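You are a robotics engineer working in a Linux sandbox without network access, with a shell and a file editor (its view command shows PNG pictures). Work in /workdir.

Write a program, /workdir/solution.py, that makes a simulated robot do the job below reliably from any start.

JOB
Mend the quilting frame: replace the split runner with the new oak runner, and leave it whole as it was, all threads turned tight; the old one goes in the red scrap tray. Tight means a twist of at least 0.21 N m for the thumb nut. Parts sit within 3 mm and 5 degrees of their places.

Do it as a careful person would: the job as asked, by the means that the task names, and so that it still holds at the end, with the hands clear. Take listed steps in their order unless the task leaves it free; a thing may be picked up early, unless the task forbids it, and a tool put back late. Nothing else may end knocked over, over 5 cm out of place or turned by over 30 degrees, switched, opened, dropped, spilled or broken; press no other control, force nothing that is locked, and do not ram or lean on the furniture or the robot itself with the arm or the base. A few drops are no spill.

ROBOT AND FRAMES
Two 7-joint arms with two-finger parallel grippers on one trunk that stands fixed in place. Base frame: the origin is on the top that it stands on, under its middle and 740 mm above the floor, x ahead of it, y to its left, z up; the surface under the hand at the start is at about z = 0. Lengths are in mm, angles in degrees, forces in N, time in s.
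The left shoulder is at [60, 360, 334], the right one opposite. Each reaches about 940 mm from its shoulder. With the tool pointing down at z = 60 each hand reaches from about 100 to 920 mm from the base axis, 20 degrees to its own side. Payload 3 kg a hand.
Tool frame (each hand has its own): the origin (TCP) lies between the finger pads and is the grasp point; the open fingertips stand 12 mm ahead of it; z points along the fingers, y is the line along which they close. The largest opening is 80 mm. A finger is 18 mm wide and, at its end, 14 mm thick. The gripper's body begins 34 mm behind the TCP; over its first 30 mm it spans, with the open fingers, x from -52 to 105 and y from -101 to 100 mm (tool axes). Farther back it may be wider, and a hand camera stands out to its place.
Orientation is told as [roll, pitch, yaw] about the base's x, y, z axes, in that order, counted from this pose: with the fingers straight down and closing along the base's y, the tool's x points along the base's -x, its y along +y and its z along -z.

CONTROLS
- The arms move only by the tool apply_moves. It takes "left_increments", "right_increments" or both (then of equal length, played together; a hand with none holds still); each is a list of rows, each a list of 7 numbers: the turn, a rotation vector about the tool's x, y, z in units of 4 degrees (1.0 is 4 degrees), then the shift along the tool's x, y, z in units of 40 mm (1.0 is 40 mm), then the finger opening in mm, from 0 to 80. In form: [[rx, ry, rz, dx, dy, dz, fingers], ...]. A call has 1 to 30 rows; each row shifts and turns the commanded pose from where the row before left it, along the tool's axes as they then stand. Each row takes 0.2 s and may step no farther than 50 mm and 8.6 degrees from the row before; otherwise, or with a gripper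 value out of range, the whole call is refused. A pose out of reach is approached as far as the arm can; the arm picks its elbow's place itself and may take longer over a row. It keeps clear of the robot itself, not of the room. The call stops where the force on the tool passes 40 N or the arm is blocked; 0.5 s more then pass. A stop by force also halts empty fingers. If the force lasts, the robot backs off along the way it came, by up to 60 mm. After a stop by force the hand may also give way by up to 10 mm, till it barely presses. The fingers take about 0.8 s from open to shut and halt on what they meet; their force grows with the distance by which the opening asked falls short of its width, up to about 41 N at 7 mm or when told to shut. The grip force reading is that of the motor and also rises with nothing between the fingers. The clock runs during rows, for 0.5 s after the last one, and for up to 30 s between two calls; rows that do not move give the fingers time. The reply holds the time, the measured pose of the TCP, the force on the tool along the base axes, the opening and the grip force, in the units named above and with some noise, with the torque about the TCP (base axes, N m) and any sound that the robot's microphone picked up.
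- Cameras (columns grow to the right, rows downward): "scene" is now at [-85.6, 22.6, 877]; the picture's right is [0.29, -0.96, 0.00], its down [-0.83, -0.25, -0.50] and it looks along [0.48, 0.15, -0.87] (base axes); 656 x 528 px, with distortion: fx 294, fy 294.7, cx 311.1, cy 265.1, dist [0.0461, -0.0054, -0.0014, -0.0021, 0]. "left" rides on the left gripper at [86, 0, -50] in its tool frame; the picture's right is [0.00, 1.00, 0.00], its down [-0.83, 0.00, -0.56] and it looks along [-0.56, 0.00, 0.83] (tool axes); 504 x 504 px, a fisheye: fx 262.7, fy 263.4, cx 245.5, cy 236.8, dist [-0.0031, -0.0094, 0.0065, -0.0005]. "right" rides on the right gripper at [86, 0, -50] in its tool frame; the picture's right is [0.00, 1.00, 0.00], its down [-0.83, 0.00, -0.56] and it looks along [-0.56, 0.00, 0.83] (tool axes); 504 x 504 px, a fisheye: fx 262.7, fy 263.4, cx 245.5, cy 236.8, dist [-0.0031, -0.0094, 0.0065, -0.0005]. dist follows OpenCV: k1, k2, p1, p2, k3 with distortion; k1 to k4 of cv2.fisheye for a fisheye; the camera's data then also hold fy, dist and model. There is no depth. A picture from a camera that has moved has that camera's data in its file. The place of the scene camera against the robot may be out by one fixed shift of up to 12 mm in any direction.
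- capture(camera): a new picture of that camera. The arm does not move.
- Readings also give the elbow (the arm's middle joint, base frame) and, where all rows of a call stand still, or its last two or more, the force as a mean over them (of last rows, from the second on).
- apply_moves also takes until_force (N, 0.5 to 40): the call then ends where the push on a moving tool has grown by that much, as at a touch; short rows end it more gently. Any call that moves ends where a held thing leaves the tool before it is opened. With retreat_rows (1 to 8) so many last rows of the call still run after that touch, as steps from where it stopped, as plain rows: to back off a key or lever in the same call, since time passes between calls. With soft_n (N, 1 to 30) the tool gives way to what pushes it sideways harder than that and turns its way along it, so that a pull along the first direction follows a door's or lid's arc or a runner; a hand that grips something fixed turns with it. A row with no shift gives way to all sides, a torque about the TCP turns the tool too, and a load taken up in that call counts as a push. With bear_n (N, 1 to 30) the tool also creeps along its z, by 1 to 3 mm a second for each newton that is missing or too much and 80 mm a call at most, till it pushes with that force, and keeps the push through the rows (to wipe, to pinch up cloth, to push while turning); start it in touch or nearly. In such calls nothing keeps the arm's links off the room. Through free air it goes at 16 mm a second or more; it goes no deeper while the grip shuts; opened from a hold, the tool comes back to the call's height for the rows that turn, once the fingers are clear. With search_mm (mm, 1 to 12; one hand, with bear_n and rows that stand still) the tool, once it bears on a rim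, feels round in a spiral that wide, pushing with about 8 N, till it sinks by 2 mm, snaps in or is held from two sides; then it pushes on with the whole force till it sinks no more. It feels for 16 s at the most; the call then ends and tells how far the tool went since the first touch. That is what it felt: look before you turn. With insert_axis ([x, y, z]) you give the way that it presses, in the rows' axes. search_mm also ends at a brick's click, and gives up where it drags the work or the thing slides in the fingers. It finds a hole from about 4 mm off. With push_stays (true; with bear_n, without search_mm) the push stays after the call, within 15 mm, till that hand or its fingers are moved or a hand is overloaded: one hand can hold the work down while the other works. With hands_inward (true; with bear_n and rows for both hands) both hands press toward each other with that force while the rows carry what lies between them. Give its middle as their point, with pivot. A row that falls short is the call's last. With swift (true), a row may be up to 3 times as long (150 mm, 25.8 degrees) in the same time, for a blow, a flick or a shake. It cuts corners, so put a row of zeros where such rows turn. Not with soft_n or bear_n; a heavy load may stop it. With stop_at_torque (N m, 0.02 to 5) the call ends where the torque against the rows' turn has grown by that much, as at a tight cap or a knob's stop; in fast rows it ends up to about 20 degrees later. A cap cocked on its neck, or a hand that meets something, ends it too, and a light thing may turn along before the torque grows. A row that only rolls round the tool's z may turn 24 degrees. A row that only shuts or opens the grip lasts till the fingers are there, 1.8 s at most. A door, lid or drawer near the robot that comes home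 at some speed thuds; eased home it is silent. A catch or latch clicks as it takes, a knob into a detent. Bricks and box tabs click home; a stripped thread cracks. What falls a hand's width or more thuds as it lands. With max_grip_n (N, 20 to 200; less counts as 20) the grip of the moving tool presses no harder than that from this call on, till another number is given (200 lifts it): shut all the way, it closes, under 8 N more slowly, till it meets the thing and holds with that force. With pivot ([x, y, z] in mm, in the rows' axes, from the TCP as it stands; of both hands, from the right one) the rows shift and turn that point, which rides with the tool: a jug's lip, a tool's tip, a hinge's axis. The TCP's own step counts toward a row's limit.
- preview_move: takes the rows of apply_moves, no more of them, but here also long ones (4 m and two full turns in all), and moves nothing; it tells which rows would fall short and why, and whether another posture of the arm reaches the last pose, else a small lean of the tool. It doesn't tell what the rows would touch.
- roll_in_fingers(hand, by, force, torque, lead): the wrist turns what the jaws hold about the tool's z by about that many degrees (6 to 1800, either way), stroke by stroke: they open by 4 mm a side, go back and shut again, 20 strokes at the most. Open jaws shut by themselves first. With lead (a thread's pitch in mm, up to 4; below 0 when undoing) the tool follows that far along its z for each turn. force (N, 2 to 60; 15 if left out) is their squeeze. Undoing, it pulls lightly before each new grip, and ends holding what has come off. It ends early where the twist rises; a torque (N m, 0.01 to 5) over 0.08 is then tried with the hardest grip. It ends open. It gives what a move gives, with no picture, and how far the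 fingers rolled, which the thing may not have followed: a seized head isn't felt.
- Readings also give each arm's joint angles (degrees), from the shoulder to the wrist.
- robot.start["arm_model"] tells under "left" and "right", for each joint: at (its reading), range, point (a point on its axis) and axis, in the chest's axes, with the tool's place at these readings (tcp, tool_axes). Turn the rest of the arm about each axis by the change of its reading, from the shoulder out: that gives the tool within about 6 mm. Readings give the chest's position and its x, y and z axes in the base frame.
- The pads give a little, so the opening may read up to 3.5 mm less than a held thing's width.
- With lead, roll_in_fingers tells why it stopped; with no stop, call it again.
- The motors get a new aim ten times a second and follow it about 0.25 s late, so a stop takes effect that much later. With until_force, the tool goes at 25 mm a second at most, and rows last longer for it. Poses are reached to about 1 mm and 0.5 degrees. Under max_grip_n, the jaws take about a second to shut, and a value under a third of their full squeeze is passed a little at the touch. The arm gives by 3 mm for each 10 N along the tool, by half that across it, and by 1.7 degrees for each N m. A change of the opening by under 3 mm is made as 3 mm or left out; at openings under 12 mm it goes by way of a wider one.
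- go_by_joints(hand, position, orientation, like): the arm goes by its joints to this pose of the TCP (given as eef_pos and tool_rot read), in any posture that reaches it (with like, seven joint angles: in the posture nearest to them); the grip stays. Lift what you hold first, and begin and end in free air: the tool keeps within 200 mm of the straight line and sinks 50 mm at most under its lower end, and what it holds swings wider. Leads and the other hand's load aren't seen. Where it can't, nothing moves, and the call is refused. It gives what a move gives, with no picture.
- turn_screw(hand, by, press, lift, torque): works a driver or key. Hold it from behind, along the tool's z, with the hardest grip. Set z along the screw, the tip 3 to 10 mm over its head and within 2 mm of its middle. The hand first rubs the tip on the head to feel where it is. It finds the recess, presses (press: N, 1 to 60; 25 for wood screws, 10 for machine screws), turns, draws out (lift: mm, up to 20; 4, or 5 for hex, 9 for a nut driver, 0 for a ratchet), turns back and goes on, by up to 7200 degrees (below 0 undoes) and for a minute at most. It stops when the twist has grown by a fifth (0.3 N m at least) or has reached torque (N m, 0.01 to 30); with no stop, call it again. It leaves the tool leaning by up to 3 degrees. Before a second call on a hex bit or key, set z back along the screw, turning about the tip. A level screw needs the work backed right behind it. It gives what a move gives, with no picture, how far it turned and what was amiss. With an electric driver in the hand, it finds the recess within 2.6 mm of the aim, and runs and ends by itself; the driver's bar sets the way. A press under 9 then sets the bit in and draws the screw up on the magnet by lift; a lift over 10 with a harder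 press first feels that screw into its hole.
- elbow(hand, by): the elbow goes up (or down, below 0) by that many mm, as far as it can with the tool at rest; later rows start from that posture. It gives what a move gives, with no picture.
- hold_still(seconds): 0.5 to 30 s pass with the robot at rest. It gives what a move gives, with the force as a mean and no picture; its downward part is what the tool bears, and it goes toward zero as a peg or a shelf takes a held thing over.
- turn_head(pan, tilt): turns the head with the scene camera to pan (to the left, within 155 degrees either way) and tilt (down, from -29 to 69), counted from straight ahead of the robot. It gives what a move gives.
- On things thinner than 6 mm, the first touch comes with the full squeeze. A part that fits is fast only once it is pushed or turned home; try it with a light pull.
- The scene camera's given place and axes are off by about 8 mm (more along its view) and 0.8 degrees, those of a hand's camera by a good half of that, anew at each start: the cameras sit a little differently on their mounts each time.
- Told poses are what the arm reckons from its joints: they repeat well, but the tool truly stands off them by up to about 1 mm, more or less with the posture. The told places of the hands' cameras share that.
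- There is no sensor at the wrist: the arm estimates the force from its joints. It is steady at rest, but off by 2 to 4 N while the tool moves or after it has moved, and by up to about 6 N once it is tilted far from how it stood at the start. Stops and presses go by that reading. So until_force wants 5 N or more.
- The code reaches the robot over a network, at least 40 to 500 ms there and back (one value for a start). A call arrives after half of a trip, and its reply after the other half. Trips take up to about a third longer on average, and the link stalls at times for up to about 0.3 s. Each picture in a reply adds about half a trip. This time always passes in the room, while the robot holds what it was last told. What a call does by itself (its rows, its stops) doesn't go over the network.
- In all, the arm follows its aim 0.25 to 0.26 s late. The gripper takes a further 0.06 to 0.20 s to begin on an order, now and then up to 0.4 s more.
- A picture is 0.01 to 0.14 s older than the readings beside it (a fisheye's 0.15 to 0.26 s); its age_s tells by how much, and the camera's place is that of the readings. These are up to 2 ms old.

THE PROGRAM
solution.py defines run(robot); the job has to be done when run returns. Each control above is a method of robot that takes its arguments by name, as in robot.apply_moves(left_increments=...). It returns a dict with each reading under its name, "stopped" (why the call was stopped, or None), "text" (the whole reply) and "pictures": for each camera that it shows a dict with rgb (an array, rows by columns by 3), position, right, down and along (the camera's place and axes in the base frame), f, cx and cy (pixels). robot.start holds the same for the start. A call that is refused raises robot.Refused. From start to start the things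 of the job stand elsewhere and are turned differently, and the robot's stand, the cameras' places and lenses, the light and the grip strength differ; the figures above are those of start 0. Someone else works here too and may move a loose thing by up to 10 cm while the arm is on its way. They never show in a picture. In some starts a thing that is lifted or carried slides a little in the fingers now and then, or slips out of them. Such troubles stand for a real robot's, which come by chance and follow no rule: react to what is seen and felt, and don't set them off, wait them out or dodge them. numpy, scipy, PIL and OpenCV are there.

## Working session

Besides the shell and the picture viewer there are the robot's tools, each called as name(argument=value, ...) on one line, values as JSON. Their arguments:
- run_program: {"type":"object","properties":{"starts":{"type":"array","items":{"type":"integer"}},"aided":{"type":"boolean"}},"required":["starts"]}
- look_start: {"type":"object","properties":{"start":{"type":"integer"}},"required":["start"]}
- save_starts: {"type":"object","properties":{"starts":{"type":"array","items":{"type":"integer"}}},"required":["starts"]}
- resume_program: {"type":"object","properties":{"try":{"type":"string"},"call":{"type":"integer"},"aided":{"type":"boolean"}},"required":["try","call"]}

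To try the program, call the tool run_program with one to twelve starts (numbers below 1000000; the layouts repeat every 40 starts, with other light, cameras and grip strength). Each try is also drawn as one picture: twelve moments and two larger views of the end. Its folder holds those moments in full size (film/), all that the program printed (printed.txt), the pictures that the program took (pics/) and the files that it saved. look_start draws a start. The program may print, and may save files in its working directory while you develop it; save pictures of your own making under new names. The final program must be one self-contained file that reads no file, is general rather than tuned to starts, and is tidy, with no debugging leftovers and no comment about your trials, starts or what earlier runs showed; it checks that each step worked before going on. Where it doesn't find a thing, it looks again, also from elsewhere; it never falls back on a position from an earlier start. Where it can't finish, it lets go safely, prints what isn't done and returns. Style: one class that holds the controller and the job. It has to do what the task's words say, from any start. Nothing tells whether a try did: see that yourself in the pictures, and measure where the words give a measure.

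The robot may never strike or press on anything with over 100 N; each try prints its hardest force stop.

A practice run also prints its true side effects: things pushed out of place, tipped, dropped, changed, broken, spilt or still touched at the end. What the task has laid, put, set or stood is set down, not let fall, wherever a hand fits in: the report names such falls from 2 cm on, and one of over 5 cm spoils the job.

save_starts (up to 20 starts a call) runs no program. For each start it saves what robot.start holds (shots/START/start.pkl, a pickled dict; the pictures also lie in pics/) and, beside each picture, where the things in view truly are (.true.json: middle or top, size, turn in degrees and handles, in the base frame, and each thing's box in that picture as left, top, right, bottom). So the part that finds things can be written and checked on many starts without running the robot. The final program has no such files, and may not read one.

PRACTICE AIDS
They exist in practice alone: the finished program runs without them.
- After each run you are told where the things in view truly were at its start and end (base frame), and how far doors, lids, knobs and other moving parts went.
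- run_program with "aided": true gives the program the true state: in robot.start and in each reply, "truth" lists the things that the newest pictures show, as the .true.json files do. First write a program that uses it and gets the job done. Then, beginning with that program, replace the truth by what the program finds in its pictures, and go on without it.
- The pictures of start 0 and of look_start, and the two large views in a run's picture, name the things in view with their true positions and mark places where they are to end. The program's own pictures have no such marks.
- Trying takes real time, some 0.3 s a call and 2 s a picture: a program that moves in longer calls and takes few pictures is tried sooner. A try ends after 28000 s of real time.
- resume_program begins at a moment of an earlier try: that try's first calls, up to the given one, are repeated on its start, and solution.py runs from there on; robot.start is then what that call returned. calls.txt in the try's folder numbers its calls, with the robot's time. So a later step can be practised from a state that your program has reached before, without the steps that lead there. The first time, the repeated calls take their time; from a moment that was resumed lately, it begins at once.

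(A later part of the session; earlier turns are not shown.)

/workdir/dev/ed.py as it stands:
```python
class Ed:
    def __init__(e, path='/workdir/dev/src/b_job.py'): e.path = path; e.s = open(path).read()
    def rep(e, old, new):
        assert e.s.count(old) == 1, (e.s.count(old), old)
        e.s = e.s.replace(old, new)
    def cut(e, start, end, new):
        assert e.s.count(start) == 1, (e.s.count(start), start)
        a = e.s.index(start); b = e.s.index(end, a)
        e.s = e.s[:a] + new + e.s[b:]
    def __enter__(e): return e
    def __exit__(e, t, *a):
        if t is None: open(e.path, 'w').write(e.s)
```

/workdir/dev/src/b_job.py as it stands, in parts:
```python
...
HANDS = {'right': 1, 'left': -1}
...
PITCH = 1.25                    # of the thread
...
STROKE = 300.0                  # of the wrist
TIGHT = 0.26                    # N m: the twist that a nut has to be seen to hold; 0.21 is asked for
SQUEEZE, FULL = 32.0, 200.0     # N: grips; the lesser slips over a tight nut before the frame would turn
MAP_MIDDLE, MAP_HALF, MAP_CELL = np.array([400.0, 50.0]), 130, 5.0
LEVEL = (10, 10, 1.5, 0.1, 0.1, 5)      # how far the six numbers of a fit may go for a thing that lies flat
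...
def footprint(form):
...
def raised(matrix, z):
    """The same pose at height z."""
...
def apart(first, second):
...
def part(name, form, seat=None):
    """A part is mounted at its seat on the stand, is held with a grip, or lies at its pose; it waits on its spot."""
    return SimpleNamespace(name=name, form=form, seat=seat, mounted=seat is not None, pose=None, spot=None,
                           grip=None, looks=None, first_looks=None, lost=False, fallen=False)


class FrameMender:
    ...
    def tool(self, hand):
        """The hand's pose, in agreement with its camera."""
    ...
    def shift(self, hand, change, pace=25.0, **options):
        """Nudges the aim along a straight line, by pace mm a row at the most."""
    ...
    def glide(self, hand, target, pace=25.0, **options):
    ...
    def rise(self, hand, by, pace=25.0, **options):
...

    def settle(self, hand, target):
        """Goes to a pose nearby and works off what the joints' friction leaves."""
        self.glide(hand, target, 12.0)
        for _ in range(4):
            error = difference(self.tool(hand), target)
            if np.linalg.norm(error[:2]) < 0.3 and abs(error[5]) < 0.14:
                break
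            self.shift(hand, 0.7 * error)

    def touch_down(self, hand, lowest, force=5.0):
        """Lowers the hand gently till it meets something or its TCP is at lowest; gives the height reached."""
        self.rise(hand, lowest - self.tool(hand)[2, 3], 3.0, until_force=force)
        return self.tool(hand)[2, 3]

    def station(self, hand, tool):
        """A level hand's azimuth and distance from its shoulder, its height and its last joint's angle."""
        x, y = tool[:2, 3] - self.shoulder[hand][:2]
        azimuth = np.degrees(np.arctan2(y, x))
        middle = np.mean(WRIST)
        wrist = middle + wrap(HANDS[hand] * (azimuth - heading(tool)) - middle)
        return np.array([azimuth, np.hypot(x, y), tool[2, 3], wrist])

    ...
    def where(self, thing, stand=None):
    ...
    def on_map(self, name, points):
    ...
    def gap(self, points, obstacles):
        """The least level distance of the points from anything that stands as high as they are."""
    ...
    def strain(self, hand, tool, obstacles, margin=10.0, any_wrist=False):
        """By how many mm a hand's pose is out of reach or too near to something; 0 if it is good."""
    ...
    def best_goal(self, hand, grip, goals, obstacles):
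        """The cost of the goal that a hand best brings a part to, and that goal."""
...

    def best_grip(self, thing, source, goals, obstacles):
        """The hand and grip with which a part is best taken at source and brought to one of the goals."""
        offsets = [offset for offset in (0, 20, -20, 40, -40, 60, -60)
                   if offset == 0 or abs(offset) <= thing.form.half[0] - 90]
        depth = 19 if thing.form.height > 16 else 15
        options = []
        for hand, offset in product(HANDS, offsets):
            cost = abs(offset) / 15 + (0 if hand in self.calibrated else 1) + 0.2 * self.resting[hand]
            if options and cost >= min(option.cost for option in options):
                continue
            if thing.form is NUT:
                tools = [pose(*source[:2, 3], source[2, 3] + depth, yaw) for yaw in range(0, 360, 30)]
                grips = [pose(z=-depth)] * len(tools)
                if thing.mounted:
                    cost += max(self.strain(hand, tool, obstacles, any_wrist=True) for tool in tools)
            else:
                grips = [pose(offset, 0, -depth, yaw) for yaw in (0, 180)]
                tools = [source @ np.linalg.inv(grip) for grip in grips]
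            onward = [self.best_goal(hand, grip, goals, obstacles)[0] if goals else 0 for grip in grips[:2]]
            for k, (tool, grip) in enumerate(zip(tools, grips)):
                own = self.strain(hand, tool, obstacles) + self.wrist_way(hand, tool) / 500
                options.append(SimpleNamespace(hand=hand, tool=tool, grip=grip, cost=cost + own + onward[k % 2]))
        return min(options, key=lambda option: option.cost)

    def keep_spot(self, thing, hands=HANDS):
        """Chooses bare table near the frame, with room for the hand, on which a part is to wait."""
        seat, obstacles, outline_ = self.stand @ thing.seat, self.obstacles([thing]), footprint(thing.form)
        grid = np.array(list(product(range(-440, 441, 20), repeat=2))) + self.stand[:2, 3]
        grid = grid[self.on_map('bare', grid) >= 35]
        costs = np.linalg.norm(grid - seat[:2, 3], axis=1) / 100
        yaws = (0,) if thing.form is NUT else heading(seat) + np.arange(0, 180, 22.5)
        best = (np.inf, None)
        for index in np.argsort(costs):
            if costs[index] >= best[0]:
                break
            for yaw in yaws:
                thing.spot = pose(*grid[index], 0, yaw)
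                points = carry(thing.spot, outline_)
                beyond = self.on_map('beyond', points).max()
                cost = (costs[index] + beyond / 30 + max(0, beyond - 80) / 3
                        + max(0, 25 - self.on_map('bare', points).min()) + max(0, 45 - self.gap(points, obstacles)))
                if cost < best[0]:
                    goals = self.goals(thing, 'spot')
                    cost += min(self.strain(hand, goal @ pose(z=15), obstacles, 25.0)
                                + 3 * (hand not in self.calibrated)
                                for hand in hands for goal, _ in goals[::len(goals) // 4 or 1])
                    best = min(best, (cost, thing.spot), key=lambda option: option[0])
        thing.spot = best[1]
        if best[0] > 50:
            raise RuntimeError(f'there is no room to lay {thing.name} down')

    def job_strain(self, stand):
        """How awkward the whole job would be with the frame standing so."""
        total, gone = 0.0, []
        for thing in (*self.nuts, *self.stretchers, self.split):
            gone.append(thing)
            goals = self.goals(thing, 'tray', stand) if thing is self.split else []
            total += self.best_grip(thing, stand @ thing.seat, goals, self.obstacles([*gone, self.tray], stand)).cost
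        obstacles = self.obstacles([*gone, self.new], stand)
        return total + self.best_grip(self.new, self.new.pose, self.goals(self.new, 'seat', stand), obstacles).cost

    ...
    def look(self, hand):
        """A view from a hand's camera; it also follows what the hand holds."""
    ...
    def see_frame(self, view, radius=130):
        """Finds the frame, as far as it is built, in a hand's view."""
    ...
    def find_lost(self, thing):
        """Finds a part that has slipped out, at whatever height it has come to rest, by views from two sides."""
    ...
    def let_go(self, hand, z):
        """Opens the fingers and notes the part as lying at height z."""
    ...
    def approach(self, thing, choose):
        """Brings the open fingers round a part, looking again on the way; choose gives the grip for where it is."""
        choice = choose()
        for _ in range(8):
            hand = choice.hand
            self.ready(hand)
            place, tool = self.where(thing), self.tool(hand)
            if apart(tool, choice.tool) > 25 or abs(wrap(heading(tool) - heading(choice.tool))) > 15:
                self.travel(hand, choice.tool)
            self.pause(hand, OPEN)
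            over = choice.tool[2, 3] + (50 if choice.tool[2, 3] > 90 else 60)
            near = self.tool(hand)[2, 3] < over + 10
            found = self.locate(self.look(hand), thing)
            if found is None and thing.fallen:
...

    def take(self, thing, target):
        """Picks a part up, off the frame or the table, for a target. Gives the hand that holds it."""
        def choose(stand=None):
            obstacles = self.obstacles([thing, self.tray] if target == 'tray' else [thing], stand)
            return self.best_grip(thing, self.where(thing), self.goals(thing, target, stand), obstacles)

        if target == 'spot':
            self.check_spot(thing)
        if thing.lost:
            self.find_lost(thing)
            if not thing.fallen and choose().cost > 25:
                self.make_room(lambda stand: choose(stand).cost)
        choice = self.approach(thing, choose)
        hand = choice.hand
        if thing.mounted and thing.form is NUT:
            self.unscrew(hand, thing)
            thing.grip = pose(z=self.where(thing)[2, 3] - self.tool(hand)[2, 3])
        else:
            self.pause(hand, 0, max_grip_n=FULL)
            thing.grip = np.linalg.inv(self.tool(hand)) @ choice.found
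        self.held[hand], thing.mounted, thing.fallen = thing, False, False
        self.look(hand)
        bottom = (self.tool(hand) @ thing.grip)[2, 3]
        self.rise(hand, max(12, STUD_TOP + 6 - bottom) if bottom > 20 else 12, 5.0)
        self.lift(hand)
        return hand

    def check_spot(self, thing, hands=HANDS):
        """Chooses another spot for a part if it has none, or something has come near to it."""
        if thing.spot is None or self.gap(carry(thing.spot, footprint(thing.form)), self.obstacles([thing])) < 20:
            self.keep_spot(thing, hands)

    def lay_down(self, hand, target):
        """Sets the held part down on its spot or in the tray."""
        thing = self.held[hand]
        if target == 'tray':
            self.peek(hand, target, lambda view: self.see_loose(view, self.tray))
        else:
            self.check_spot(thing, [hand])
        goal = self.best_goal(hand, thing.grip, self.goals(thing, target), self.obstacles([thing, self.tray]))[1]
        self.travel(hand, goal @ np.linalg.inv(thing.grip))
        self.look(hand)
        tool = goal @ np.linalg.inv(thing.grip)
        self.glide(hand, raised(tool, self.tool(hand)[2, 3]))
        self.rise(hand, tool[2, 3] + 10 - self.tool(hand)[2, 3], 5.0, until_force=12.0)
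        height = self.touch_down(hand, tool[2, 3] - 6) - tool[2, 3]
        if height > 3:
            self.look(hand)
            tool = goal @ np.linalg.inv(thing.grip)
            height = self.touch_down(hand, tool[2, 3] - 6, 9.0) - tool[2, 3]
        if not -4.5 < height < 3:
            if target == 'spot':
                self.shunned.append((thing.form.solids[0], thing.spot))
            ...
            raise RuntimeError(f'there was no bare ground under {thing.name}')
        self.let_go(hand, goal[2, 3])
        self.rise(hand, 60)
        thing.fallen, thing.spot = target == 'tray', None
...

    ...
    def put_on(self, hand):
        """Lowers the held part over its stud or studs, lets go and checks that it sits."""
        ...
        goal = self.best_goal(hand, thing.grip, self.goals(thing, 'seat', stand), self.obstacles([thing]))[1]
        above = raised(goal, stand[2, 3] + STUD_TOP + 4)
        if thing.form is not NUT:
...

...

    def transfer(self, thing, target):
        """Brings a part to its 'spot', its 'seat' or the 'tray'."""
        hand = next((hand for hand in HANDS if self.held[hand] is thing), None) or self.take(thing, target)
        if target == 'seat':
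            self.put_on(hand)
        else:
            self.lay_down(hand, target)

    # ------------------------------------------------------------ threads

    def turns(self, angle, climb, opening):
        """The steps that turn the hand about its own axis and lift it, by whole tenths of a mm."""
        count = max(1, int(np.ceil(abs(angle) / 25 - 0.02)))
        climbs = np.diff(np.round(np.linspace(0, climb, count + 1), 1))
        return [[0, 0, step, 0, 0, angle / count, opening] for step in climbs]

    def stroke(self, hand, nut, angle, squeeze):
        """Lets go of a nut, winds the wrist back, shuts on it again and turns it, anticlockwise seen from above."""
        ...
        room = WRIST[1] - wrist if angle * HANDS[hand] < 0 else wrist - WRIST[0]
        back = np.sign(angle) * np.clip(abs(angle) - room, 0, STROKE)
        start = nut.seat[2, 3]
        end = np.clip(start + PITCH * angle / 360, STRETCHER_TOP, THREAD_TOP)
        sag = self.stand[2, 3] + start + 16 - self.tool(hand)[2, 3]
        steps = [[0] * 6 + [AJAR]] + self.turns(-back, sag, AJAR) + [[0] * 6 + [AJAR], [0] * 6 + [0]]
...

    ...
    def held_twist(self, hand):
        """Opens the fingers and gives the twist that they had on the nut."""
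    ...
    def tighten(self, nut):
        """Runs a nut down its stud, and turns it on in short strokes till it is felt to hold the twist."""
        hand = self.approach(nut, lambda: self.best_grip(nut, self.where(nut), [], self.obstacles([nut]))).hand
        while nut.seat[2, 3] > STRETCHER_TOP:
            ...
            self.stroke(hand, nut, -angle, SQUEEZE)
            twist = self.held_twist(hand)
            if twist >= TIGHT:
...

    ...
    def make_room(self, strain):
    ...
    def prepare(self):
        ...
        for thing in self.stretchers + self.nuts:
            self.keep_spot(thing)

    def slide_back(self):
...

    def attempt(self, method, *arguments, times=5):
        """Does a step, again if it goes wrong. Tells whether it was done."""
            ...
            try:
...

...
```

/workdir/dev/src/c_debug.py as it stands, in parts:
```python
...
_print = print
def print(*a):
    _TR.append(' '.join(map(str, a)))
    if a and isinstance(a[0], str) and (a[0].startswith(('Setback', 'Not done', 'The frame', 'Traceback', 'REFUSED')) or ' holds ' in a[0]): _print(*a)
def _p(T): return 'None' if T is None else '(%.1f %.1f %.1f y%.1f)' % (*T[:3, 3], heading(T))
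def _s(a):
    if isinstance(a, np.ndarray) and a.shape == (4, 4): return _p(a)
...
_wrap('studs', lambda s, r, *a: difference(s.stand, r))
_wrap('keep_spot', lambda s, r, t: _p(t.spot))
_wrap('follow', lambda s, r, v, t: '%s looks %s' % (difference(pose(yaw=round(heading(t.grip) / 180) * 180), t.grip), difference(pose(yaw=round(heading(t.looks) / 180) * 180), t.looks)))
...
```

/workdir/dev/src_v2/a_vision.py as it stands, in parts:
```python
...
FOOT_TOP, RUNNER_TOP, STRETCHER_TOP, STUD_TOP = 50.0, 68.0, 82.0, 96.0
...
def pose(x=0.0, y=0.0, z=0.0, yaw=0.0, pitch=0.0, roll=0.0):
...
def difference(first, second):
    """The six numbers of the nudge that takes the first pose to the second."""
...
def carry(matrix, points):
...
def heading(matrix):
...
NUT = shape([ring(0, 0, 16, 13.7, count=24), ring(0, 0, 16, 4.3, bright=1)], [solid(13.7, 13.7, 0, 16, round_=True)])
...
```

```bash
cd /workdir/runs; for s in 54 55 56 57 58 59 60 61 62 63 64 65; do echo "== $s put_on: $(grep -a -c '>put_on' 010_start$s/trace.txt) misses: $(grep -a -c 'did not go onto' 010_start$s/trace.txt)"; done; grep -a -A14 '>put_on' 010_start65/trace.txt | cut -c1-175 | head -120
```

```text
== 54 put_on: 7 misses: 0
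== 55 put_on: 6 misses: 0
== 56 put_on: 0 misses: 0
== 57 put_on: 10 misses: 0
== 58 put_on: 11 misses: 4
== 59 put_on: 6 misses: 0
== 60 put_on: 0 misses: 0
== 61 put_on: 7 misses: 0
== 62 put_on: 5 misses: 0
== 63 put_on: 4 misses: 0
== 64 put_on: 5 misses: 0
== 65 put_on: 8 misses: 4
  690.4 #352  >put_on left
  693.8 #355   follow view new runner -> None [ -0.52   0.11 -18.56  -0.22  -0.1    0.01] looks [ -0.51  -0.03 -18.58  -0.67  -0.11   0.02]
  693.8 #355   see_frame view -> True (272.1 71.7 -0.1 y16.9)
  693.8 #355   studs view -> (272.1 71.8 -0.1 y16.9) [0.01 0.   0.   0.   0.   0.  ]
  697.8 #359   follow view new runner -> None [ -0.52   0.11 -18.56  -0.22  -0.1    0.01] looks [ -0.51  -0.03 -18.58  -0.67  -0.11   0.02]
  697.8 #359   see_frame view -> True (271.2 72.3 -0.1 y17.0)
  702.5 #364   settle left (294.2 -2.9 118.5 y-163.1) -> None [-0.17  0.66  0.72  0.32 -0.24  0.41]
  704.8 #365   touch_down left 63.51 5.00 -> 100.79 (294.6 -3.1 100.8 y-163.3) F[-0.5, 1.6, 0.0] w29.5
  706.0 #366   touch_down left 63.51 9.00 -> 100.79 (294.4 -3.1 100.8 y-163.3) F[-0.2, 1.1, -0.9] w29.5
Setback: new runner did not go onto the studs.
  707.5 #367 >transfer new runner seat
  707.5 #367  >put_on left
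  711.1 #371   follow view new runner -> None [ -0.52   0.11 -18.56  -0.22  -0.1    0.01] looks [ -0.51  -0.03 -18.58  -0.67  -0.11   0.02]
  711.1 #371   see_frame view -> True (272.1 71.4 -0.0 y16.9)
  711.1 #371   studs view -> (272.1 71.4 -0.0 y16.9) [0.01 0.   0.   0.   0.   0.  ]
  715.1 #375   follow view new runner -> None [ -0.52   0.11 -18.56  -0.22  -0.1    0.01] looks [ -0.51  -0.03 -18.58  -0.67  -0.11   0.02]
  715.1 #375   see_frame view -> True (271.4 72.1 -0.2 y17.0)
  719.8 #380   settle left (294.2 -3.3 118.5 y-163.1) -> None [-0.2  -0.21 -0.41 -0.1  -0.1  -0.15]
  722.8 #381   touch_down left 63.54 5.00 -> 91.46 (294.5 -4.0 91.5 y-163.0) F[-0.3, 1.4, 0.6] w29.5
  724.1 #382   touch_down left 63.54 9.00 -> 91.46 (294.4 -3.9 91.5 y-163.0) F[-0.4, 0.9, 0.8] w29.5
Setback: new runner did not go onto the studs.
  725.9 #383 >transfer new runner seat
  725.9 #383  >put_on left
  729.7 #387   follow view new runner -> None [  0.28   0.04 -22.52  -0.43  -4.27  -0.05] looks [  0.3   -0.09 -22.53  -0.88  -4.28  -0.06]
  729.7 #387   see_frame view -> True (272.1 71.0 -0.5 y16.7)
  729.7 #387   studs view -> (272.1 71.1 -0.5 y16.7) [0.   0.04 0.   0.   0.   0.01]
  734.0 #391   follow view new runner -> None [  0.28   0.04 -22.52  -0.43  -4.27  -0.05] looks [  0.3   -0.09 -22.53  -0.88  -4.28  -0.06]
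  734.0 #391   see_frame view -> True (271.2 71.8 -0.5 y16.9)
  735.2 #392   settle left (293.1 -3.8 122.0 y-163.2) -> None [ 0.14  0.   -0.08  0.12 -0.   -0.04]
  739.7 #393   touch_down left 66.99 5.00 -> 73.08 (293.3 -4.4 73.1 y-163.2) F[-0.9, 1.7, -1.2] w29.5
  740.8 #394   let_go left 49.51 -> None (293.4 -4.4 73.0 y-163.2) F[-1.0, 1.9, 0.0] w37.4
  744.2 #398   see_frame view -> True (271.7 70.5 0.2 y16.8)
  744.2 #398    see_mounted view new runner -> fit(294.4 -4.1 50.1 y16.8) s0.94 n239 d0.45 
  744.2 #398   sits view new runner -> True 
  744.2 #398  put_on -> None 
  744.2 #398 transfer -> None 
  744.2 #398 >transfer stretcher 1 seat
--
  803.9 #443  >put_on left
  807.6 #446   follow view stretcher 1 -> None [  0.15  -0.08 -16.6    0.02  -0.07  -0.01] looks [  0.16  -0.09 -16.58  -0.06  -0.07  -0.  ]
  807.6 #446   see_frame view -> True (271.8 70.4 -0.0 y16.9)
  807.6 #446   studs view -> (271.5 70.9 -0.0 y16.8) [-0.17  0.59  0.    0.    0.   -0.04]
  811.8 #450   follow view stretcher 1 -> None [  0.15  -0.08 -16.6    0.02  -0.07  -0.01] looks [  0.16  -0.09 -16.58  -0.06  -0.07  -0.  ]
  811.8 #450   see_frame view -> True (271.8 70.5 -0.0 y16.8)
  816.5 #455   settle left (391.1 107.0 116.6 y-73.2) -> None [-0.13 -0.91 -0.09  0.15 -0.11  0.04]
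  818.9 #456   touch_down left 79.59 5.00 -> 98.38 (392.0 106.9 98.4 y-72.9) F[1.1, 0.6, -0.2] w27.1
  820.1 #457   touch_down left 79.59 9.00 -> 98.38 (392.0 106.9 98.4 y-72.9) F[0.5, 0.2, -0.6] w27.1
Setback: stretcher 1 did not go onto the studs.
  821.8 #458 >transfer stretcher 1 seat
  821.8 #458  >put_on left
  825.2 #462   follow view stretcher 1 -> None [  0.15  -0.08 -16.6    0.02  -0.07  -0.01] looks [  0.16  -0.09 -16.58  -0.06  -0.07  -0.  ]
  825.2 #462   see_frame view -> True (271.9 70.5 0.0 y16.9)
  825.2 #462   studs view -> (271.5 71.0 0.0 y16.9) [-0.25  0.6   0.    0.    0.   -0.02]
  829.4 #466   follow view stretcher 1 -> None [  0.15  -0.08 -16.6    0.02  -0.07  -0.01] looks [  0.16  -0.09 -16.58  -0.06  -0.07  -0.  ]
  829.4 #466   see_frame view -> True (271.9 70.5 0.3 y16.8)
  834.1 #471   settle left (391.1 107.1 116.6 y-73.1) -> None [-0.93  0.34 -0.09 -0.19  0.18  0.15]
  836.5 #472   touch_down left 79.63 5.00 -> 98.73 (391.8 106.2 98.7 y-73.2) F[-0.2, 1.6, 1.7] w27.1
  837.7 #473   touch_down left 79.63 9.00 -> 98.73 (391.7 106.2 98.7 y-73.2) F[0.1, 1.9, 2.2] w27.1
Setback: stretcher 1 did not go onto the studs.
  839.1 #474 >transfer stretcher 1 seat
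  839.1 #474  >put_on left
  842.5 #478   follow view stretcher 1 -> None [  0.22  -0.07 -16.37   0.11  -0.23  -0.02] looks [  0.23  -0.09 -16.35   0.04  -0.23  -0.02]
  842.5 #478   see_frame view -> True (271.8 70.5 0.2 y16.9)
  842.5 #478   studs view -> (271.4 71.0 0.2 y16.9) [-0.19  0.58  0.    0.    0.   -0.03]
  846.6 #482   follow view stretcher 1 -> None [  0.22  -0.07 -16.37   0.11  -0.23  -0.02] looks [  0.23  -0.09 -16.35   0.04  -0.23  -0.02]
  846.6 #482   see_frame view -> True (271.8 70.2 -0.1 y16.9)
  850.4 #486   settle left (391.0 107.1 116.6 y-73.1) -> None [ 0.19 -0.05  0.29 -0.06  0.08  0.07]
  853.8 #487   touch_down left 79.61 5.00 -> 84.22 (391.2 107.2 84.2 y-73.2) F[-2.4, 2.3, 2.3] w27.1
  855.3 #488   let_go left 68.24 -> None (391.2 107.0 84.2 y-73.2) F[-1.1, 0.7, -0.2] w35.0
  858.6 #492   see_frame view -> True (271.6 70.5 -0.1 y16.8)
  858.6 #492    see_mounted view stretcher 1 -> fit(391.1 107.0 67.7 y106.8) s0.89 n164 d0.30 
  858.6 #492   sits view stretcher 1 -> True 
  858.6 #492  put_on -> None 
  858.6 #492 transfer -> None 
  858.6 #492 >transfer stretcher 2 seat
--
  881.2 #511  >put_on left
  885.5 #514   follow view stretcher 2 -> None [  0.73  -0.06 -21.24   0.1    0.53  -0.01] looks [  0.68  -0.09 -21.24  -0.05   0.53  -0.02]
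  885.5 #514   see_frame view -> True (271.9 70.6 0.2 y16.9)
  885.5 #514   studs view -> (271.6 71.0 0.2 y16.8) [-0.12  0.53  0.    0.    0.   -0.04]
  889.8 #518   follow view stretcher 2 -> None [  0.73  -0.06 -21.24   0.1    0.53  -0.01] looks [  0.68  -0.09 -21.24  -0.05   0.53  -0.02]
  889.8 #518   see_frame view -> True (272.0 70.7 0.3 y16.9)
  891.0 #519   settle left (152.1 33.9 121.4 y-73.2) -> None [ 0.25 -0.15 -0.34 -0.06  0.06 -0.09]
  894.3 #520   touch_down left 84.40 5.00 -> 89.44 (152.1 34.2 89.4 y-73.1) F[-0.8, -0.4, -1.1] w26.6
  895.4 #521   let_go left 68.17 -> None (152.1 34.2 89.2 y-73.1) F[-1.0, -0.7, -1.3] w34.8
  898.6 #525   see_frame view -> True (271.9 70.6 -0.0 y16.9)
  898.6 #525    see_mounted view stretcher 2 -> fit(152.1 34.8 67.8 y106.9) s0.89 n166 d0.29 
  898.6 #525   sits view stretcher 2 -> True 
  898.6 #525  put_on -> None 
  898.6 #525 transfer -> None 
  898.6 #525 >transfer thumb nut 1 seat
--
  924.7 #545  >put_on right
  928.6 #548   follow view thumb nut 1 -> None [  0.22   0.26 -17.07   0.16  -1.09  -0.02] looks [  0.31   0.32 -17.13   0.18  -1.12  -0.02]
  928.6 #548   see_frame view -> True (272.2 70.2 0.1 y16.9)
  928.6 #548   studs view -> (272.0 70.3 0.1 y17.0) [-0.15  0.17  0.    0.    0.    0.04]
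  931.3 #551   follow view thumb nut 1 -> None [  0.22   0.26 -17.07   0.16  -1.09  -0.02] looks [  0.31   0.32 -17.13   0.18  -1.12  -0.02]
  931.3 #551   see_frame view -> True (272.0 70.3 0.3 y16.9)
  936.0 #556   settle right (369.1 181.3 117.2 y48.9) -> None [-0.26 -0.   -0.59  0.24 -0.07 -0.2 ]
  937.5 #557   touch_down right 101.90 5.00 -> 113.28 (369.2 181.6 113.3 y49.1) F[0.0, 0.7, 0.6] w26.4
  939.0 #558   touch_down right 101.90 9.00 -> 107.38 (368.7 181.5 107.4 y49.1) F[0.6, 0.7, 1.8] w26.4
  940.1 #559   let_go right 89.83 -> None (369.7 181.9 107.3 y49.1) F[0.6, 0.4, 1.4] w34.5
  943.1 #563   see_frame view -> True (272.3 70.2 0.2 y17.0)
  943.1 #563    see_mounted view thumb nut 1 -> fit(368.8 181.3 90.1 y17.0) s0.85 n43 d0.64 
  943.1 #563   sits view thumb nut 1 -> True 
  943.1 #563  put_on -> None 
  943.1 #563 transfer -> None 
```

```bash
cd /workdir/runs; grep -a -A12 '>put_on' 010_start58/trace.txt | grep -a -E "put_on|settle|touch_down|Setback|studs|follow" | cut -c1-175 | head -90
```

```text
  669.3 #347  >put_on left
  678.5 #352   follow view new runner -> None [  0.29  -0.03 -19.73   0.23  -0.14  -0.19] looks [  0.29   0.02 -19.71   0.4   -0.14  -0.19]
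  681.2 #355   follow view new runner -> None [  0.29  -0.03 -19.73   0.23  -0.14  -0.19] looks [  0.29   0.02 -19.71   0.4   -0.14  -0.19]
  684.1 #358   follow view new runner -> None [  0.29  -0.03 -19.73   0.23  -0.14  -0.19] looks [  0.29   0.02 -19.71   0.4   -0.14  -0.19]
  686.9 #361   follow view new runner -> None [  0.29  -0.03 -19.73   0.23  -0.14  -0.19] looks [  0.29   0.02 -19.71   0.4   -0.14  -0.19]
  725.6 #392  >put_on left
  729.6 #395   follow view stretcher 1 -> None [ -0.53  -0.02 -14.95   0.05   0.25   0.03] looks [ -0.53  -0.03 -14.95  -0.01   0.25   0.03]
  729.6 #395   studs view -> (492.1 412.2 -0.0 y-48.7) [-0.16  0.1   0.    0.    0.    0.  ]
  733.6 #399   follow view stretcher 1 -> None [ -0.53  -0.02 -14.95   0.05   0.25   0.03] looks [ -0.53  -0.03 -14.95  -0.01   0.25   0.03]
  738.4 #404   settle left (574.9 318.6 114.9 y-138.8) -> None [-0.18  0.33  0.27 -0.05  0.1  -0.07]
  741.8 #405   touch_down left 77.95 5.00 -> 83.28 (575.8 318.2 83.3 y-138.7) F[-0.9, -0.3, 0.2] w27.0
  746.6 #410  put_on -> None 
  768.0 #429  >put_on left
  771.1 #432   follow view stretcher 2 -> None [ -0.22  -0.02 -15.3    0.09  -0.01  -0.23] looks [ -0.22  -0.03 -15.3    0.04  -0.    -0.23]
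  771.1 #432   studs view -> (492.5 412.0 0.3 y-48.7) [-0.1  -0.02  0.    0.    0.   -0.02]
  775.2 #436   follow view stretcher 2 -> None [ -0.22  -0.02 -15.3    0.09  -0.01  -0.23] looks [ -0.22  -0.03 -15.3    0.04  -0.    -0.23]
  780.0 #441   settle left (410.2 506.1 115.6 y-138.5) -> None [-0.56 -0.54  0.13  0.07 -0.02 -0.05]
  782.5 #442   touch_down left 78.61 5.00 -> 96.08 (410.1 505.4 96.1 y-138.6) F[-0.4, -0.1, -0.5] w27.0
  784.1 #443   touch_down left 78.61 9.00 -> 90.79 (410.7 505.8 90.8 y-138.7) F[-1.1, -0.3, -0.5] w27.0
Setback: stretcher 2 did not go onto the studs.
  785.9 #444  >put_on left
  789.5 #448   follow view stretcher 2 -> None [ -0.79  -0.03 -14.94   0.08   4.15  -0.02] looks [ -0.8   -0.04 -14.94   0.02   4.15  -0.02]
  789.5 #448   studs view -> (492.5 411.9 0.3 y-48.7) [-0.09  0.02  0.    0.    0.   -0.01]
  793.8 #452   follow view stretcher 2 -> None [ -0.79  -0.03 -14.94   0.08   4.15  -0.02] looks [ -0.8   -0.04 -14.94   0.02   4.15  -0.02]
  798.6 #457   settle left (409.7 505.6 115.3 y-138.7) -> None [-0.3   0.44  0.66  0.02  0.01  0.1 ]
  802.1 #458   touch_down left 78.29 5.00 -> 83.21 (409.3 505.1 83.2 y-138.7) F[0.0, 0.0, -0.5] w27.0
  806.9 #463  put_on -> None 
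  830.5 #482  >put_on left
  837.0 #487   follow view thumb nut 1 -> None [ -0.17  -0.05 -15.58   0.03   0.14   0.04] looks [ -0.12  -0.08 -15.51  -0.02  -0.28   0.04]
  837.0 #487   studs view -> (492.4 411.6 -0.2 y-48.6) [-0.4  -0.11  0.    0.    0.   -0.02]
  839.5 #490   follow view thumb nut 1 -> None [ -0.17  -0.05 -15.58   0.03   0.14   0.04] looks [ -0.12  -0.08 -15.51  -0.02  -0.28   0.04]
  841.7 #492   settle left (633.7 369.5 115.3 y-16.7) -> None [-0.07 -0.23  0.4   0.45 -0.13  0.13]
  843.4 #493   touch_down left 100.03 5.00 -> 105.63 (633.9 369.4 105.6 y-16.8) F[-0.6, -0.1, 0.7] w26.7
  848.2 #498  put_on -> None 
 1040.0 #602  >put_on left
 1047.3 #607   follow view thumb nut 2 -> None [  0.01  -0.02 -15.07  -0.01  -0.05   0.26] looks [  0.37   0.01 -15.26  -0.    -0.03   0.26]
 1047.3 #607   studs view -> (492.6 413.1 0.5 y-48.9) [-0.16  0.02  0.    0.    0.   -0.03]
 1049.9 #610   follow view thumb nut 2 -> None [  0.01  -0.02 -15.07  -0.01  -0.05   0.26] looks [  0.37   0.01 -15.26  -0.    -0.03   0.26]
 1051.1 #611   settle left (516.0 267.6 115.5 y-81.1) -> None [ 0.19 -0.14 -0.46 -0.02 -0.03 -0.13]
 1052.5 #612   touch_down left 100.22 5.00 -> 111.69 (516.1 267.9 111.7 y-81.0) F[-0.8, 0.1, 1.0] w27.3
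 1053.7 #613   touch_down left 100.22 9.00 -> 111.59 (516.1 268.0 111.6 y-81.0) F[-0.6, 0.1, 0.9] w27.3
Setback: thumb nut 2 did not go onto the studs.
 1054.8 #614  >put_on left
 1057.6 #618   follow view thumb nut 2 -> None [  0.01  -0.02 -15.07  -0.01  -0.05   0.26] looks [  0.37   0.01 -15.26  -0.    -0.03   0.26]
 1057.6 #618   studs view -> (492.6 413.1 0.4 y-48.9) [-0.2   0.01  0.    0.    0.   -0.02]
 1060.2 #621   follow view thumb nut 2 -> None [  0.01  -0.02 -15.07  -0.01  -0.05   0.26] looks [  0.37   0.01 -15.26  -0.    -0.03   0.26]
 1065.0 #626   settle left (516.1 267.6 115.5 y-81.1) -> None [ 0.05 -0.1  -0.1  -0.03 -0.01 -0.15]
 1066.4 #627   touch_down left 100.21 5.00 -> 111.61 (516.3 267.7 111.6 y-81.0) F[-0.6, 0.6, 0.2] w27.3
 1067.6 #628   touch_down left 100.21 9.00 -> 111.51 (516.3 267.8 111.5 y-81.0) F[-0.7, 1.3, -0.6] w27.3
Setback: thumb nut 2 did not go onto the studs.
 1068.7 #629  >put_on left
 1071.6 #633   follow view thumb nut 2 -> None [  0.4   -0.06 -15.54  -0.01   1.01   0.26] looks [  0.76  -0.03 -15.74  -0.     1.02   0.26]
 1071.6 #633   studs view -> (492.7 413.0 0.5 y-48.9) [-0.24  0.02  0.    0.    0.   -0.05]
 1074.3 #636   follow view thumb nut 2 -> None [  0.4   -0.06 -15.54  -0.01   1.01   0.26] looks [  0.76  -0.03 -15.74  -0.     1.02   0.26]
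 1078.2 #640   settle left (516.0 268.2 116.0 y-81.1) -> None [ 0.28 -0.03  0.16 -0.17 -0.45  0.02]
 1080.1 #641   touch_down left 100.70 5.00 -> 105.55 (515.6 268.4 105.5 y-81.1) F[-1.0, 0.3, 1.4] w27.3
 1084.2 #646  put_on -> None 
 1336.8 #800  >put_on left
 1344.8 #803   follow view thumb nut 3 -> None [  0.14   0.12 -14.87  -0.12  -0.1    0.13] looks [  0.35   0.11 -15.01  -0.19  -0.04   0.13]
 1344.8 #803   studs view -> (494.8 413.6 0.1 y-49.5) [-0.25  0.17  0.    0.    0.   -0.04]
 1347.4 #806   follow view thumb nut 3 -> None [  0.14   0.12 -14.87  -0.12  -0.1    0.13] looks [  0.35   0.11 -15.01  -0.19  -0.04   0.13]
 1353.5 #811   settle left (473.1 559.3 115.0 y98.4) -> None [-0.38 -0.05 -0.11  0.01  0.44 -0.24]
 1355.0 #812   touch_down left 99.66 5.00 -> 111.47 (473.2 559.3 111.5 y98.7) F[-0.6, 0.3, -0.7] w27.3
 1356.4 #813   touch_down left 99.66 9.00 -> 110.27 (473.1 558.9 110.3 y98.7) F[-0.6, 0.4, -0.6] w27.3
Setback: thumb nut 3 did not go onto the studs.
 1357.5 #814  >put_on left
 1360.4 #818   follow view thumb nut 3 -> None [  0.34   0.   -14.83  -0.12   0.88   0.13] looks [  0.55  -0.   -14.98  -0.19   0.94   0.13]
 1360.4 #818   studs view -> (494.7 413.8 0.1 y-49.4) [-0.37  0.12  0.    0.    0.    0.03]
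 1363.1 #821   follow view thumb nut 3 -> None [  0.34   0.   -14.83  -0.12   0.88   0.13] looks [  0.55  -0.   -14.98  -0.19   0.94   0.13]
 1369.4 #826   settle left (472.7 558.9 114.9 y98.5) -> None [ 0.32  0.12 -0.2  -0.   -0.08 -0.21]
 1371.3 #827   touch_down left 99.62 5.00 -> 105.21 (472.5 558.7 105.2 y98.7) F[-0.6, -1.4, -0.5] w27.3
 1939.2 #1198 >put_on left
 1943.5 #1201  follow view thumb nut 4 -> None [ -0.43   0.15 -14.7   -0.08  -0.16   0.16] looks [ -0.3    0.05 -14.79  -0.13  -0.13   0.16]
 1943.5 #1201  studs view -> (486.9 412.6 -0.1 y-52.7) [ 0.11  0.34  0.    0.    0.   -0.12]
 1946.1 #1204  follow view thumb nut 4 -> None [ -0.43   0.15 -14.7   -0.08  -0.16   0.16] looks [ -0.3    0.05 -14.79  -0.13  -0.13   0.16]
 1950.9 #1209  settle left (348.6 464.8 114.6 y-170.9) -> None [-0.63 -0.42 -0.38  0.08 -0.32  0.03]
 1952.7 #1210  touch_down left 99.26 5.00 -> 104.33 (347.8 464.3 104.3 y-170.9) F[0.1, 0.1, 0.1] w27.0
 1956.8 #1215 put_on -> None 
```

```bash
cd /workdir/dev; cat t_plan.py; ls ../shots | head -50 | tr '\n' ' '
```

```text
import sys,time
exec(open('src/a_vision.py').read()+open('src/b_job.py').read())
from truth import things,start
from mont import mont
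ims=[]
class R:
    Refused=KeyError
for s in map(int,sys.argv[1:]):
    T=things(s); f=lambda n:[t for t in T if t['name']==n]
    st=f('frame stand')[0]
    r=R(); r.start=start(s); m=FrameMender(r)
    m.stand=pose(*st['centre'][:2],0,st['yaw'])
    m.scene_view=lambda:view_of(r.start['pictures']['scene'],m.correction['scene'])
    def sight(t):
        c=np.array(st['centre'][:2]); nr=max(f('oak runner'),key=lambda t:np.hypot(*(np.array(t['centre'][:2])-c))); print('   SIGHT',t.name); t.pose=pose(*nr['centre'][:2],0,nr['yaw'])
    m.sight=sight
    t0=time.time(); m.calibrated.add(m.vantage(m.stand[:2,3],230,range(0,360,90))[0])
    for h in HANDS: m.resting[h]=True
    m.survey(); t1=time.time()
    j0=m.job_strain(m.stand); sl=m.plan_slides(m.job_strain); s0=m.stand; cs=[]
    for a,d in sl: b=m.best_slide(m.stand,a,d); cs.append((b.hand,int(b.cost))); m.stand=m.stand@nudge(d*np.eye(6)[a])
    t2=time.time(); j1=m.job_strain(m.stand)
    try:
        for t in m.stretchers+m.nuts: m.keep_spot(t)
    except RuntimeError as e: print(e)
    g=m.best_grip(m.new,m.new.pose,m.goals(m.new,'seat'),m.obstacles(m.nuts+m.stretchers+[m.split,m.new]))
    print(s,m.calibrated,round(j0,1),sl,cs,round(j1,1),'new',g.hand,g.grip[0,3],round(g.cost,1),f'{t1-t0:.1f} {t2-t1:.1f} {time.time()-t2:.1f}s',flush=True)
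    im=plan_view(m.scene_view(),MAP_MIDDLE,MAP_HALF,MAP_CELL,0)[0][...,::-1].copy()
    im[m.maps.bare>0]=im[m.maps.bare>0]*.7+[0,70,0]; im[m.maps.clutter<=0]=im[m.maps.clutter<=0]*.6+[100,0,0]; im[m.maps.tall<=0]=im[m.maps.tall<=0]*.4+[0,0,150]
    im=cv2.resize(im.clip(0,255).astype(np.uint8),None,fx=2,fy=2)
    def box(T,h,col): cv2.polylines(im,[(((carry(T,np.array([(1,1,0),(1,-1,0),(-1,-1,0),(-1,1,0)])*h)[:,:2]-MAP_MIDDLE)/MAP_CELL+MAP_HALF)*2).astype(np.int32)],True,col,1)
    box(m.stand,[150,112,0],(255,255,0))
    for t in m.parts:
        if t.spot is not None: box(t.spot,t.form.half,(0,255,255))
        if not t.mounted: box(t.pose,t.form.half,(255,0,255))
    im=np.ascontiguousarray(im[70:-30,60:-80].transpose(1,0,2)[::-1,::-1]); cv2.putText(im,str(s),(5,20),0,.7,(255,255,255),2); ims.append(im)
mont(ims,sys.argv[1]+'_plan.png',5,.95)
0 1 10 11 12 13 14 15 16 17 18 19 2 20 21 22 23 24 25 26 27 28 29 3 30 31 32 33 34 35 36 37 38 39 4 5 6 7 8 9 
```

```bash
cd /workdir/runs; for s in 54 55 57 58 59 61 62 63 64 65; do echo "$s full: $(grep -a 'stroke.* 200.00' 010_start$s/trace.txt | awk '{print $4, $(NF-2)}' | sort | uniq -c | sort -rn | head -3 | tr -s ' ' | tr '\n' ';')  cap32: $(grep -a 'stroke.*-8 32.00' 010_start$s/trace.txt | awk '{print $4, $(NF-2)}' | sort | uniq -c | sort -rn | head -3 | tr -s ' '| tr '\n' ';')"; done; grep -a -i -l "crack" */printed.txt */trace.txt
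```

```text
54 full:  15 right g39; 12 left g39; 3 right g40;  cap32:  22 left g29; 21 left g30; 18 left g31;
55 full:  33 right g43; 2 right g44; 1 right g42;  cap32:  57 right g23; 54 right g24; 14 right g27;
57 full:  21 right g41; 8 left g41; 5 right g40;  cap32:  20 right g30; 10 right g31; 1 right g33;
58 full:  34 left g42; 2 left g41;  cap32:  47 left g31; 35 left g27; 33 left g30;
59 full:  23 left g43; 7 right g43; 3 left g44;  cap32:  59 left g24; 26 left g26; 19 left g25;
61 full:  25 right g36; 9 left g36; 1 right g37;  cap32:  12 left g34; 5 left g33; 3 left g31;
62 full:  17 right g42; 16 left g42; 1 right g43;  cap32:  70 left g27; 26 left g26; 22 left g28;
63 full:  26 right g48; 8 left g48; 1 right g47;  cap32:  48 right g28; 42 right g29; 23 right g26;
64 full:  26 right g40; 9 left g40; 1 right g41;  cap32:  102 right g30; 60 right g29; 45 right g31;
65 full:  15 left g44; 14 right g44; 3 right g43;  cap32:  60 right g24; 37 right g25; 15 right g28;
```

```bash
cd /workdir/dev; cp -r src src_v3; cat > e1.py <<'EOF'
from ed import Ed
with Ed() as e:
    e.cut("TIGHT = 0.26", "MAP_MIDDLE, MAP_HALF", '''TIGHT = 0.28                    # N m: the twist that a nut has to be felt to hold; 0.21 is asked for
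LIGHT, FIRM, FULL = 22.0, 42.0, 200.0   # N: grips; the light one slips over a nut that has come home
AWKWARD = 25.0                  # the cost of a grip from which on another way is sought
''')
    e.rep("lost=False, fallen=False)", "lost=False, fallen=False, misses=0)")
    e.cut("    def settle(self", "    def station(self", '''    def settle(self, hand, target):
        """Goes to a pose nearby and works off what the joints' friction leaves."""
        for gain in (1.0,) + (0.7,) * 4 + (0.5,) * 5:
            error = difference(self.tool(hand), target)
            if np.linalg.norm(error[:2]) < 0.3 and np.all(np.abs(error[2:]) < [1.5, 0.6, 0.6, 0.14]):
                break
            self.shift(hand, gain * error, 12.0)

    def touch_down(self, hand, lowest, force=5.0):
        """Lowers the hand gently till it meets something or its TCP is at lowest; gives the height reached."""
        self.rise(hand, lowest - self.tool(hand)[2, 3], 1.8, until_force=force)
        return self.tool(hand)[2, 3]

''')
    e.rep('''    def best_grip(self, thing, source, goals, obstacles):
        """The hand and grip with which a part is best taken at source and brought to one of the goals."""''',
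 '''    def best_grip(self, thing, source, goals, obstacles, hands=HANDS):
        """The hand and grip with which a part is best taken at source and brought to one of the goals.

        A goal out of reach counts only so much, since the other hand can take the part over from the table.
        """''')
    e.rep("for hand, offset in product(HANDS, offsets):", "for hand, offset in product(hands, offsets):")
    e.rep("options.append(SimpleNamespace(hand=hand, tool=tool, grip=grip, cost=cost + own + onward[k % 2]))",
          "own += min(onward[k % 2], 2 * AWKWARD)\n                options.append(SimpleNamespace(hand=hand, tool=tool, grip=grip, cost=cost + own))")
    e.cut("    def keep_spot(self", "    def job_strain(self", '''    def handiness(self, thing, place, obstacles):
        """How much more it costs each hand than the better one to get at a part in a place."""
        costs = np.array([self.best_grip(thing, place, [], obstacles, [hand]).cost for hand in HANDS])
        return costs - costs.min()

    def keep_spot(self, thing):
        """Chooses bare table near the frame for a part to wait on, handy for bringing it there and for fetching it."""
        seat, obstacles, outline_ = self.stand @ thing.seat, self.obstacles([thing, self.tray]), footprint(thing.form)
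        fetch = self.handiness(thing, self.goals(thing, 'tray' if thing is self.split else 'seat')[0][0], obstacles)
        if thing.grip is None:
            bring = self.handiness(thing, self.where(thing), obstacles)
        else:
            bring = np.array([0 if self.held[hand] is thing else np.inf for hand in HANDS])
        obstacles = self.obstacles([thing])
        grid = np.array(list(product(range(-440, 441, 20), repeat=2))) + self.stand[:2, 3]
        grid = grid[self.on_map('bare', grid) >= 30]
        costs = np.linalg.norm(grid - seat[:2, 3], axis=1) / 100
        yaws = (0,) if thing.form is NUT else heading(seat) + np.arange(0, 180, 22.5)
        best = (np.inf, None)
        for index in np.argsort(costs):
            if costs[index] >= best[0]:
                break
            for yaw in yaws:
                thing.spot = pose(*grid[index], 0, yaw)
                points = carry(thing.spot, outline_)
                beyond = self.on_map('beyond', points).max()
                cost = (costs[index] + beyond / 60 + max(0, beyond - 80) / 3
                        + max(0, 20 - self.on_map('bare', points).min()) + max(0, 35 - self.gap(points, obstacles)))
                if cost < best[0]:
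                    tools = [goal @ pose(z=15) for goal, _ in self.goals(thing, 'spot')]
                    tools = tools[::len(tools) // 4 or 1]
                    strains = [min(self.strain(hand, tool, obstacles, 18.0) for tool in tools) for hand in HANDS]
                    cost += min(bring + strains) + min(fetch + strains) / 2
                    best = min(best, (cost, thing.spot), key=lambda option: option[0])
        thing.spot = best[1]
        if best[0] > 4 * AWKWARD:
            raise RuntimeError(f'there is no room to lay {thing.name} down')

''')
    e.cut("    def take(self, thing", "        hand = choice.hand\n        if thing.mounted and thing.form is NUT", '''    def get_at(self, thing, target=None):
        """Brings the fingers round a part so as to suit its target, after sliding the frame if that is of help."""
        def choose(stand=None):
            obstacles = self.obstacles([thing, self.tray] if target == 'tray' else [thing], stand)
            goals = [] if target is None else self.goals(thing, target, stand)
            return self.best_grip(thing, self.where(thing, stand), goals, obstacles)

        if choose().cost > AWKWARD and not thing.fallen:
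            self.make_room(lambda stand: choose(stand).cost)
        return self.approach(thing, choose)

    def take(self, thing, target):
        """Picks a part up, off the frame or the table, for a target. Gives the hand that holds it."""
        if thing.lost:
            self.find_lost(thing)
        if target == 'spot':
            self.keep_spot(thing)
        choice = self.get_at(thing, target)
''')
    e.cut("    def check_spot(self", "    def lay_down(self", "")
    e.rep("            self.check_spot(thing, [hand])\n", "            self.keep_spot(thing)\n")
    e.rep('''        self.rise(hand, tool[2, 3] + 10 - self.tool(hand)[2, 3], 5.0, until_force=12.0)''',
          '''        self.rise(hand, tool[2, 3] + 12 - self.tool(hand)[2, 3], 5.0, until_force=12.0)''')
    e.cut("        above = raised(goal, stand[2, 3] + STUD_TOP + 4)", "        self.let_go(hand, goal[2, 3])\n        thing.mounted", '''        angle = np.radians(137.5 * thing.misses)
        goal = pose(*0.25 * np.sqrt(thing.misses) * np.array([np.cos(angle), np.sin(angle)])) @ goal

        def tool_at(height):
            return raised(goal, stand[2, 3] + height) @ np.linalg.inv(thing.grip)

        if thing.form is not NUT:
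            self.glide(hand, tool_at(STUD_TOP + 24))
        self.glide(hand, tool_at(STUD_TOP + 4), 12.0)
        if not self.see_frame(self.look(hand)) or apart(self.stand, stand) > 2:
            raise RuntimeError('the frame has moved')
        self.settle(hand, tool_at(STUD_TOP + 4))
        entry, home = tool_at(STRETCHER_TOP + 4), tool_at(thing.seat[2, 3])[2, 3]
        if thing.form is not NUT and self.touch_down(hand, entry[2, 3]) < entry[2, 3] + 2:
            self.settle(hand, entry)
        if all(self.touch_down(hand, home - 5, force) > home + 2 for force in (5.0, 8.0)):
            self.rise(hand, STUD_TOP + 6 - (self.tool(hand) @ thing.grip)[2, 3], 5.0)
            thing.misses += 1
            raise RuntimeError(f'{thing.name} did not go onto the studs')
''')
    e.cut("    def transfer(self", "    # ------------------------------------------------------------ threads", '''    def transfer(self, thing, target):
        """Brings a part to its 'spot', its 'seat' or the 'tray'; by way of a spot if that takes both hands."""
        hand = next((hand for hand in HANDS if self.held[hand] is thing), None) or self.take(thing, target)
        if target != 'spot':
            goals, obstacles = self.goals(thing, target), self.obstacles([thing, self.tray])
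            if self.best_goal(hand, thing.grip, goals, obstacles)[0] > 2 * AWKWARD:
                self.lay_down(hand, 'spot')
                hand = self.take(thing, target)
        if target == 'seat':
            self.put_on(hand)
        else:
            self.lay_down(hand, target)

''')
    e.rep("        back = np.sign(angle) * np.clip(abs(angle) - room, 0, STROKE)\n",
          "        back = np.sign(angle) * np.clip(30 * np.ceil((abs(angle) - room) / 30), 0, STROKE - max(-20, room))\n")
    e.rep("sag = self.stand[2, 3] + start + 16 - self.tool(hand)[2, 3]", "sag = (self.stand[2, 3] + start + 16 - self.tool(hand)[2, 3]) / 2")
    e.cut("        hand = self.approach(nut, lambda", "            twist = self.held_twist(hand)", '''        hand = self.get_at(nut).hand
        while nut.seat[2, 3] > STRETCHER_TOP:
            left = (nut.seat[2, 3] - STRETCHER_TOP) / PITCH * 360
            self.stroke(hand, nut, -min(STROKE, left + 20), LIGHT)
        for angle, squeeze in [(8, FIRM)] * 8 + ([(90, LIGHT)] + [(8, FULL)] * 4) * 5:
            self.stroke(hand, nut, -angle, squeeze)
''')
    e.rep("def attempt(self, method, *arguments, times=5):", "def attempt(self, method, *arguments, times=10):")
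with Ed('/workdir/dev/src/c_debug.py') as e:
    e.rep("'Traceback', 'REFUSED'))", "'Traceback'))")
    e.rep("lambda s, r, t: _p(t.spot)", "lambda s, r, t, *a: _p(t.spot)")
    e.rep("def _p(T):", "_seen = {}\ndef _p(T):")
    e.rep("or ' holds ' in a[0]): _print(*a)", "or ' holds ' in a[0]):\n        _seen[a[0]] = _seen.get(a[0], 0) + 1\n        if _seen[a[0]] <= 2 or a[0].startswith('Not'): _print(a[0][:200] if not a[0].startswith('Trace') else a[0][-900:])")
EOF
python3 e1.py && ./build.sh && grep -n "STROKE - max" src/b_job.py
```

```text
1492 ../solution.py
938:        back = np.sign(angle) * np.clip(30 * np.ceil((abs(angle) - room) / 30), 0, STROKE - max(-20, room))
```

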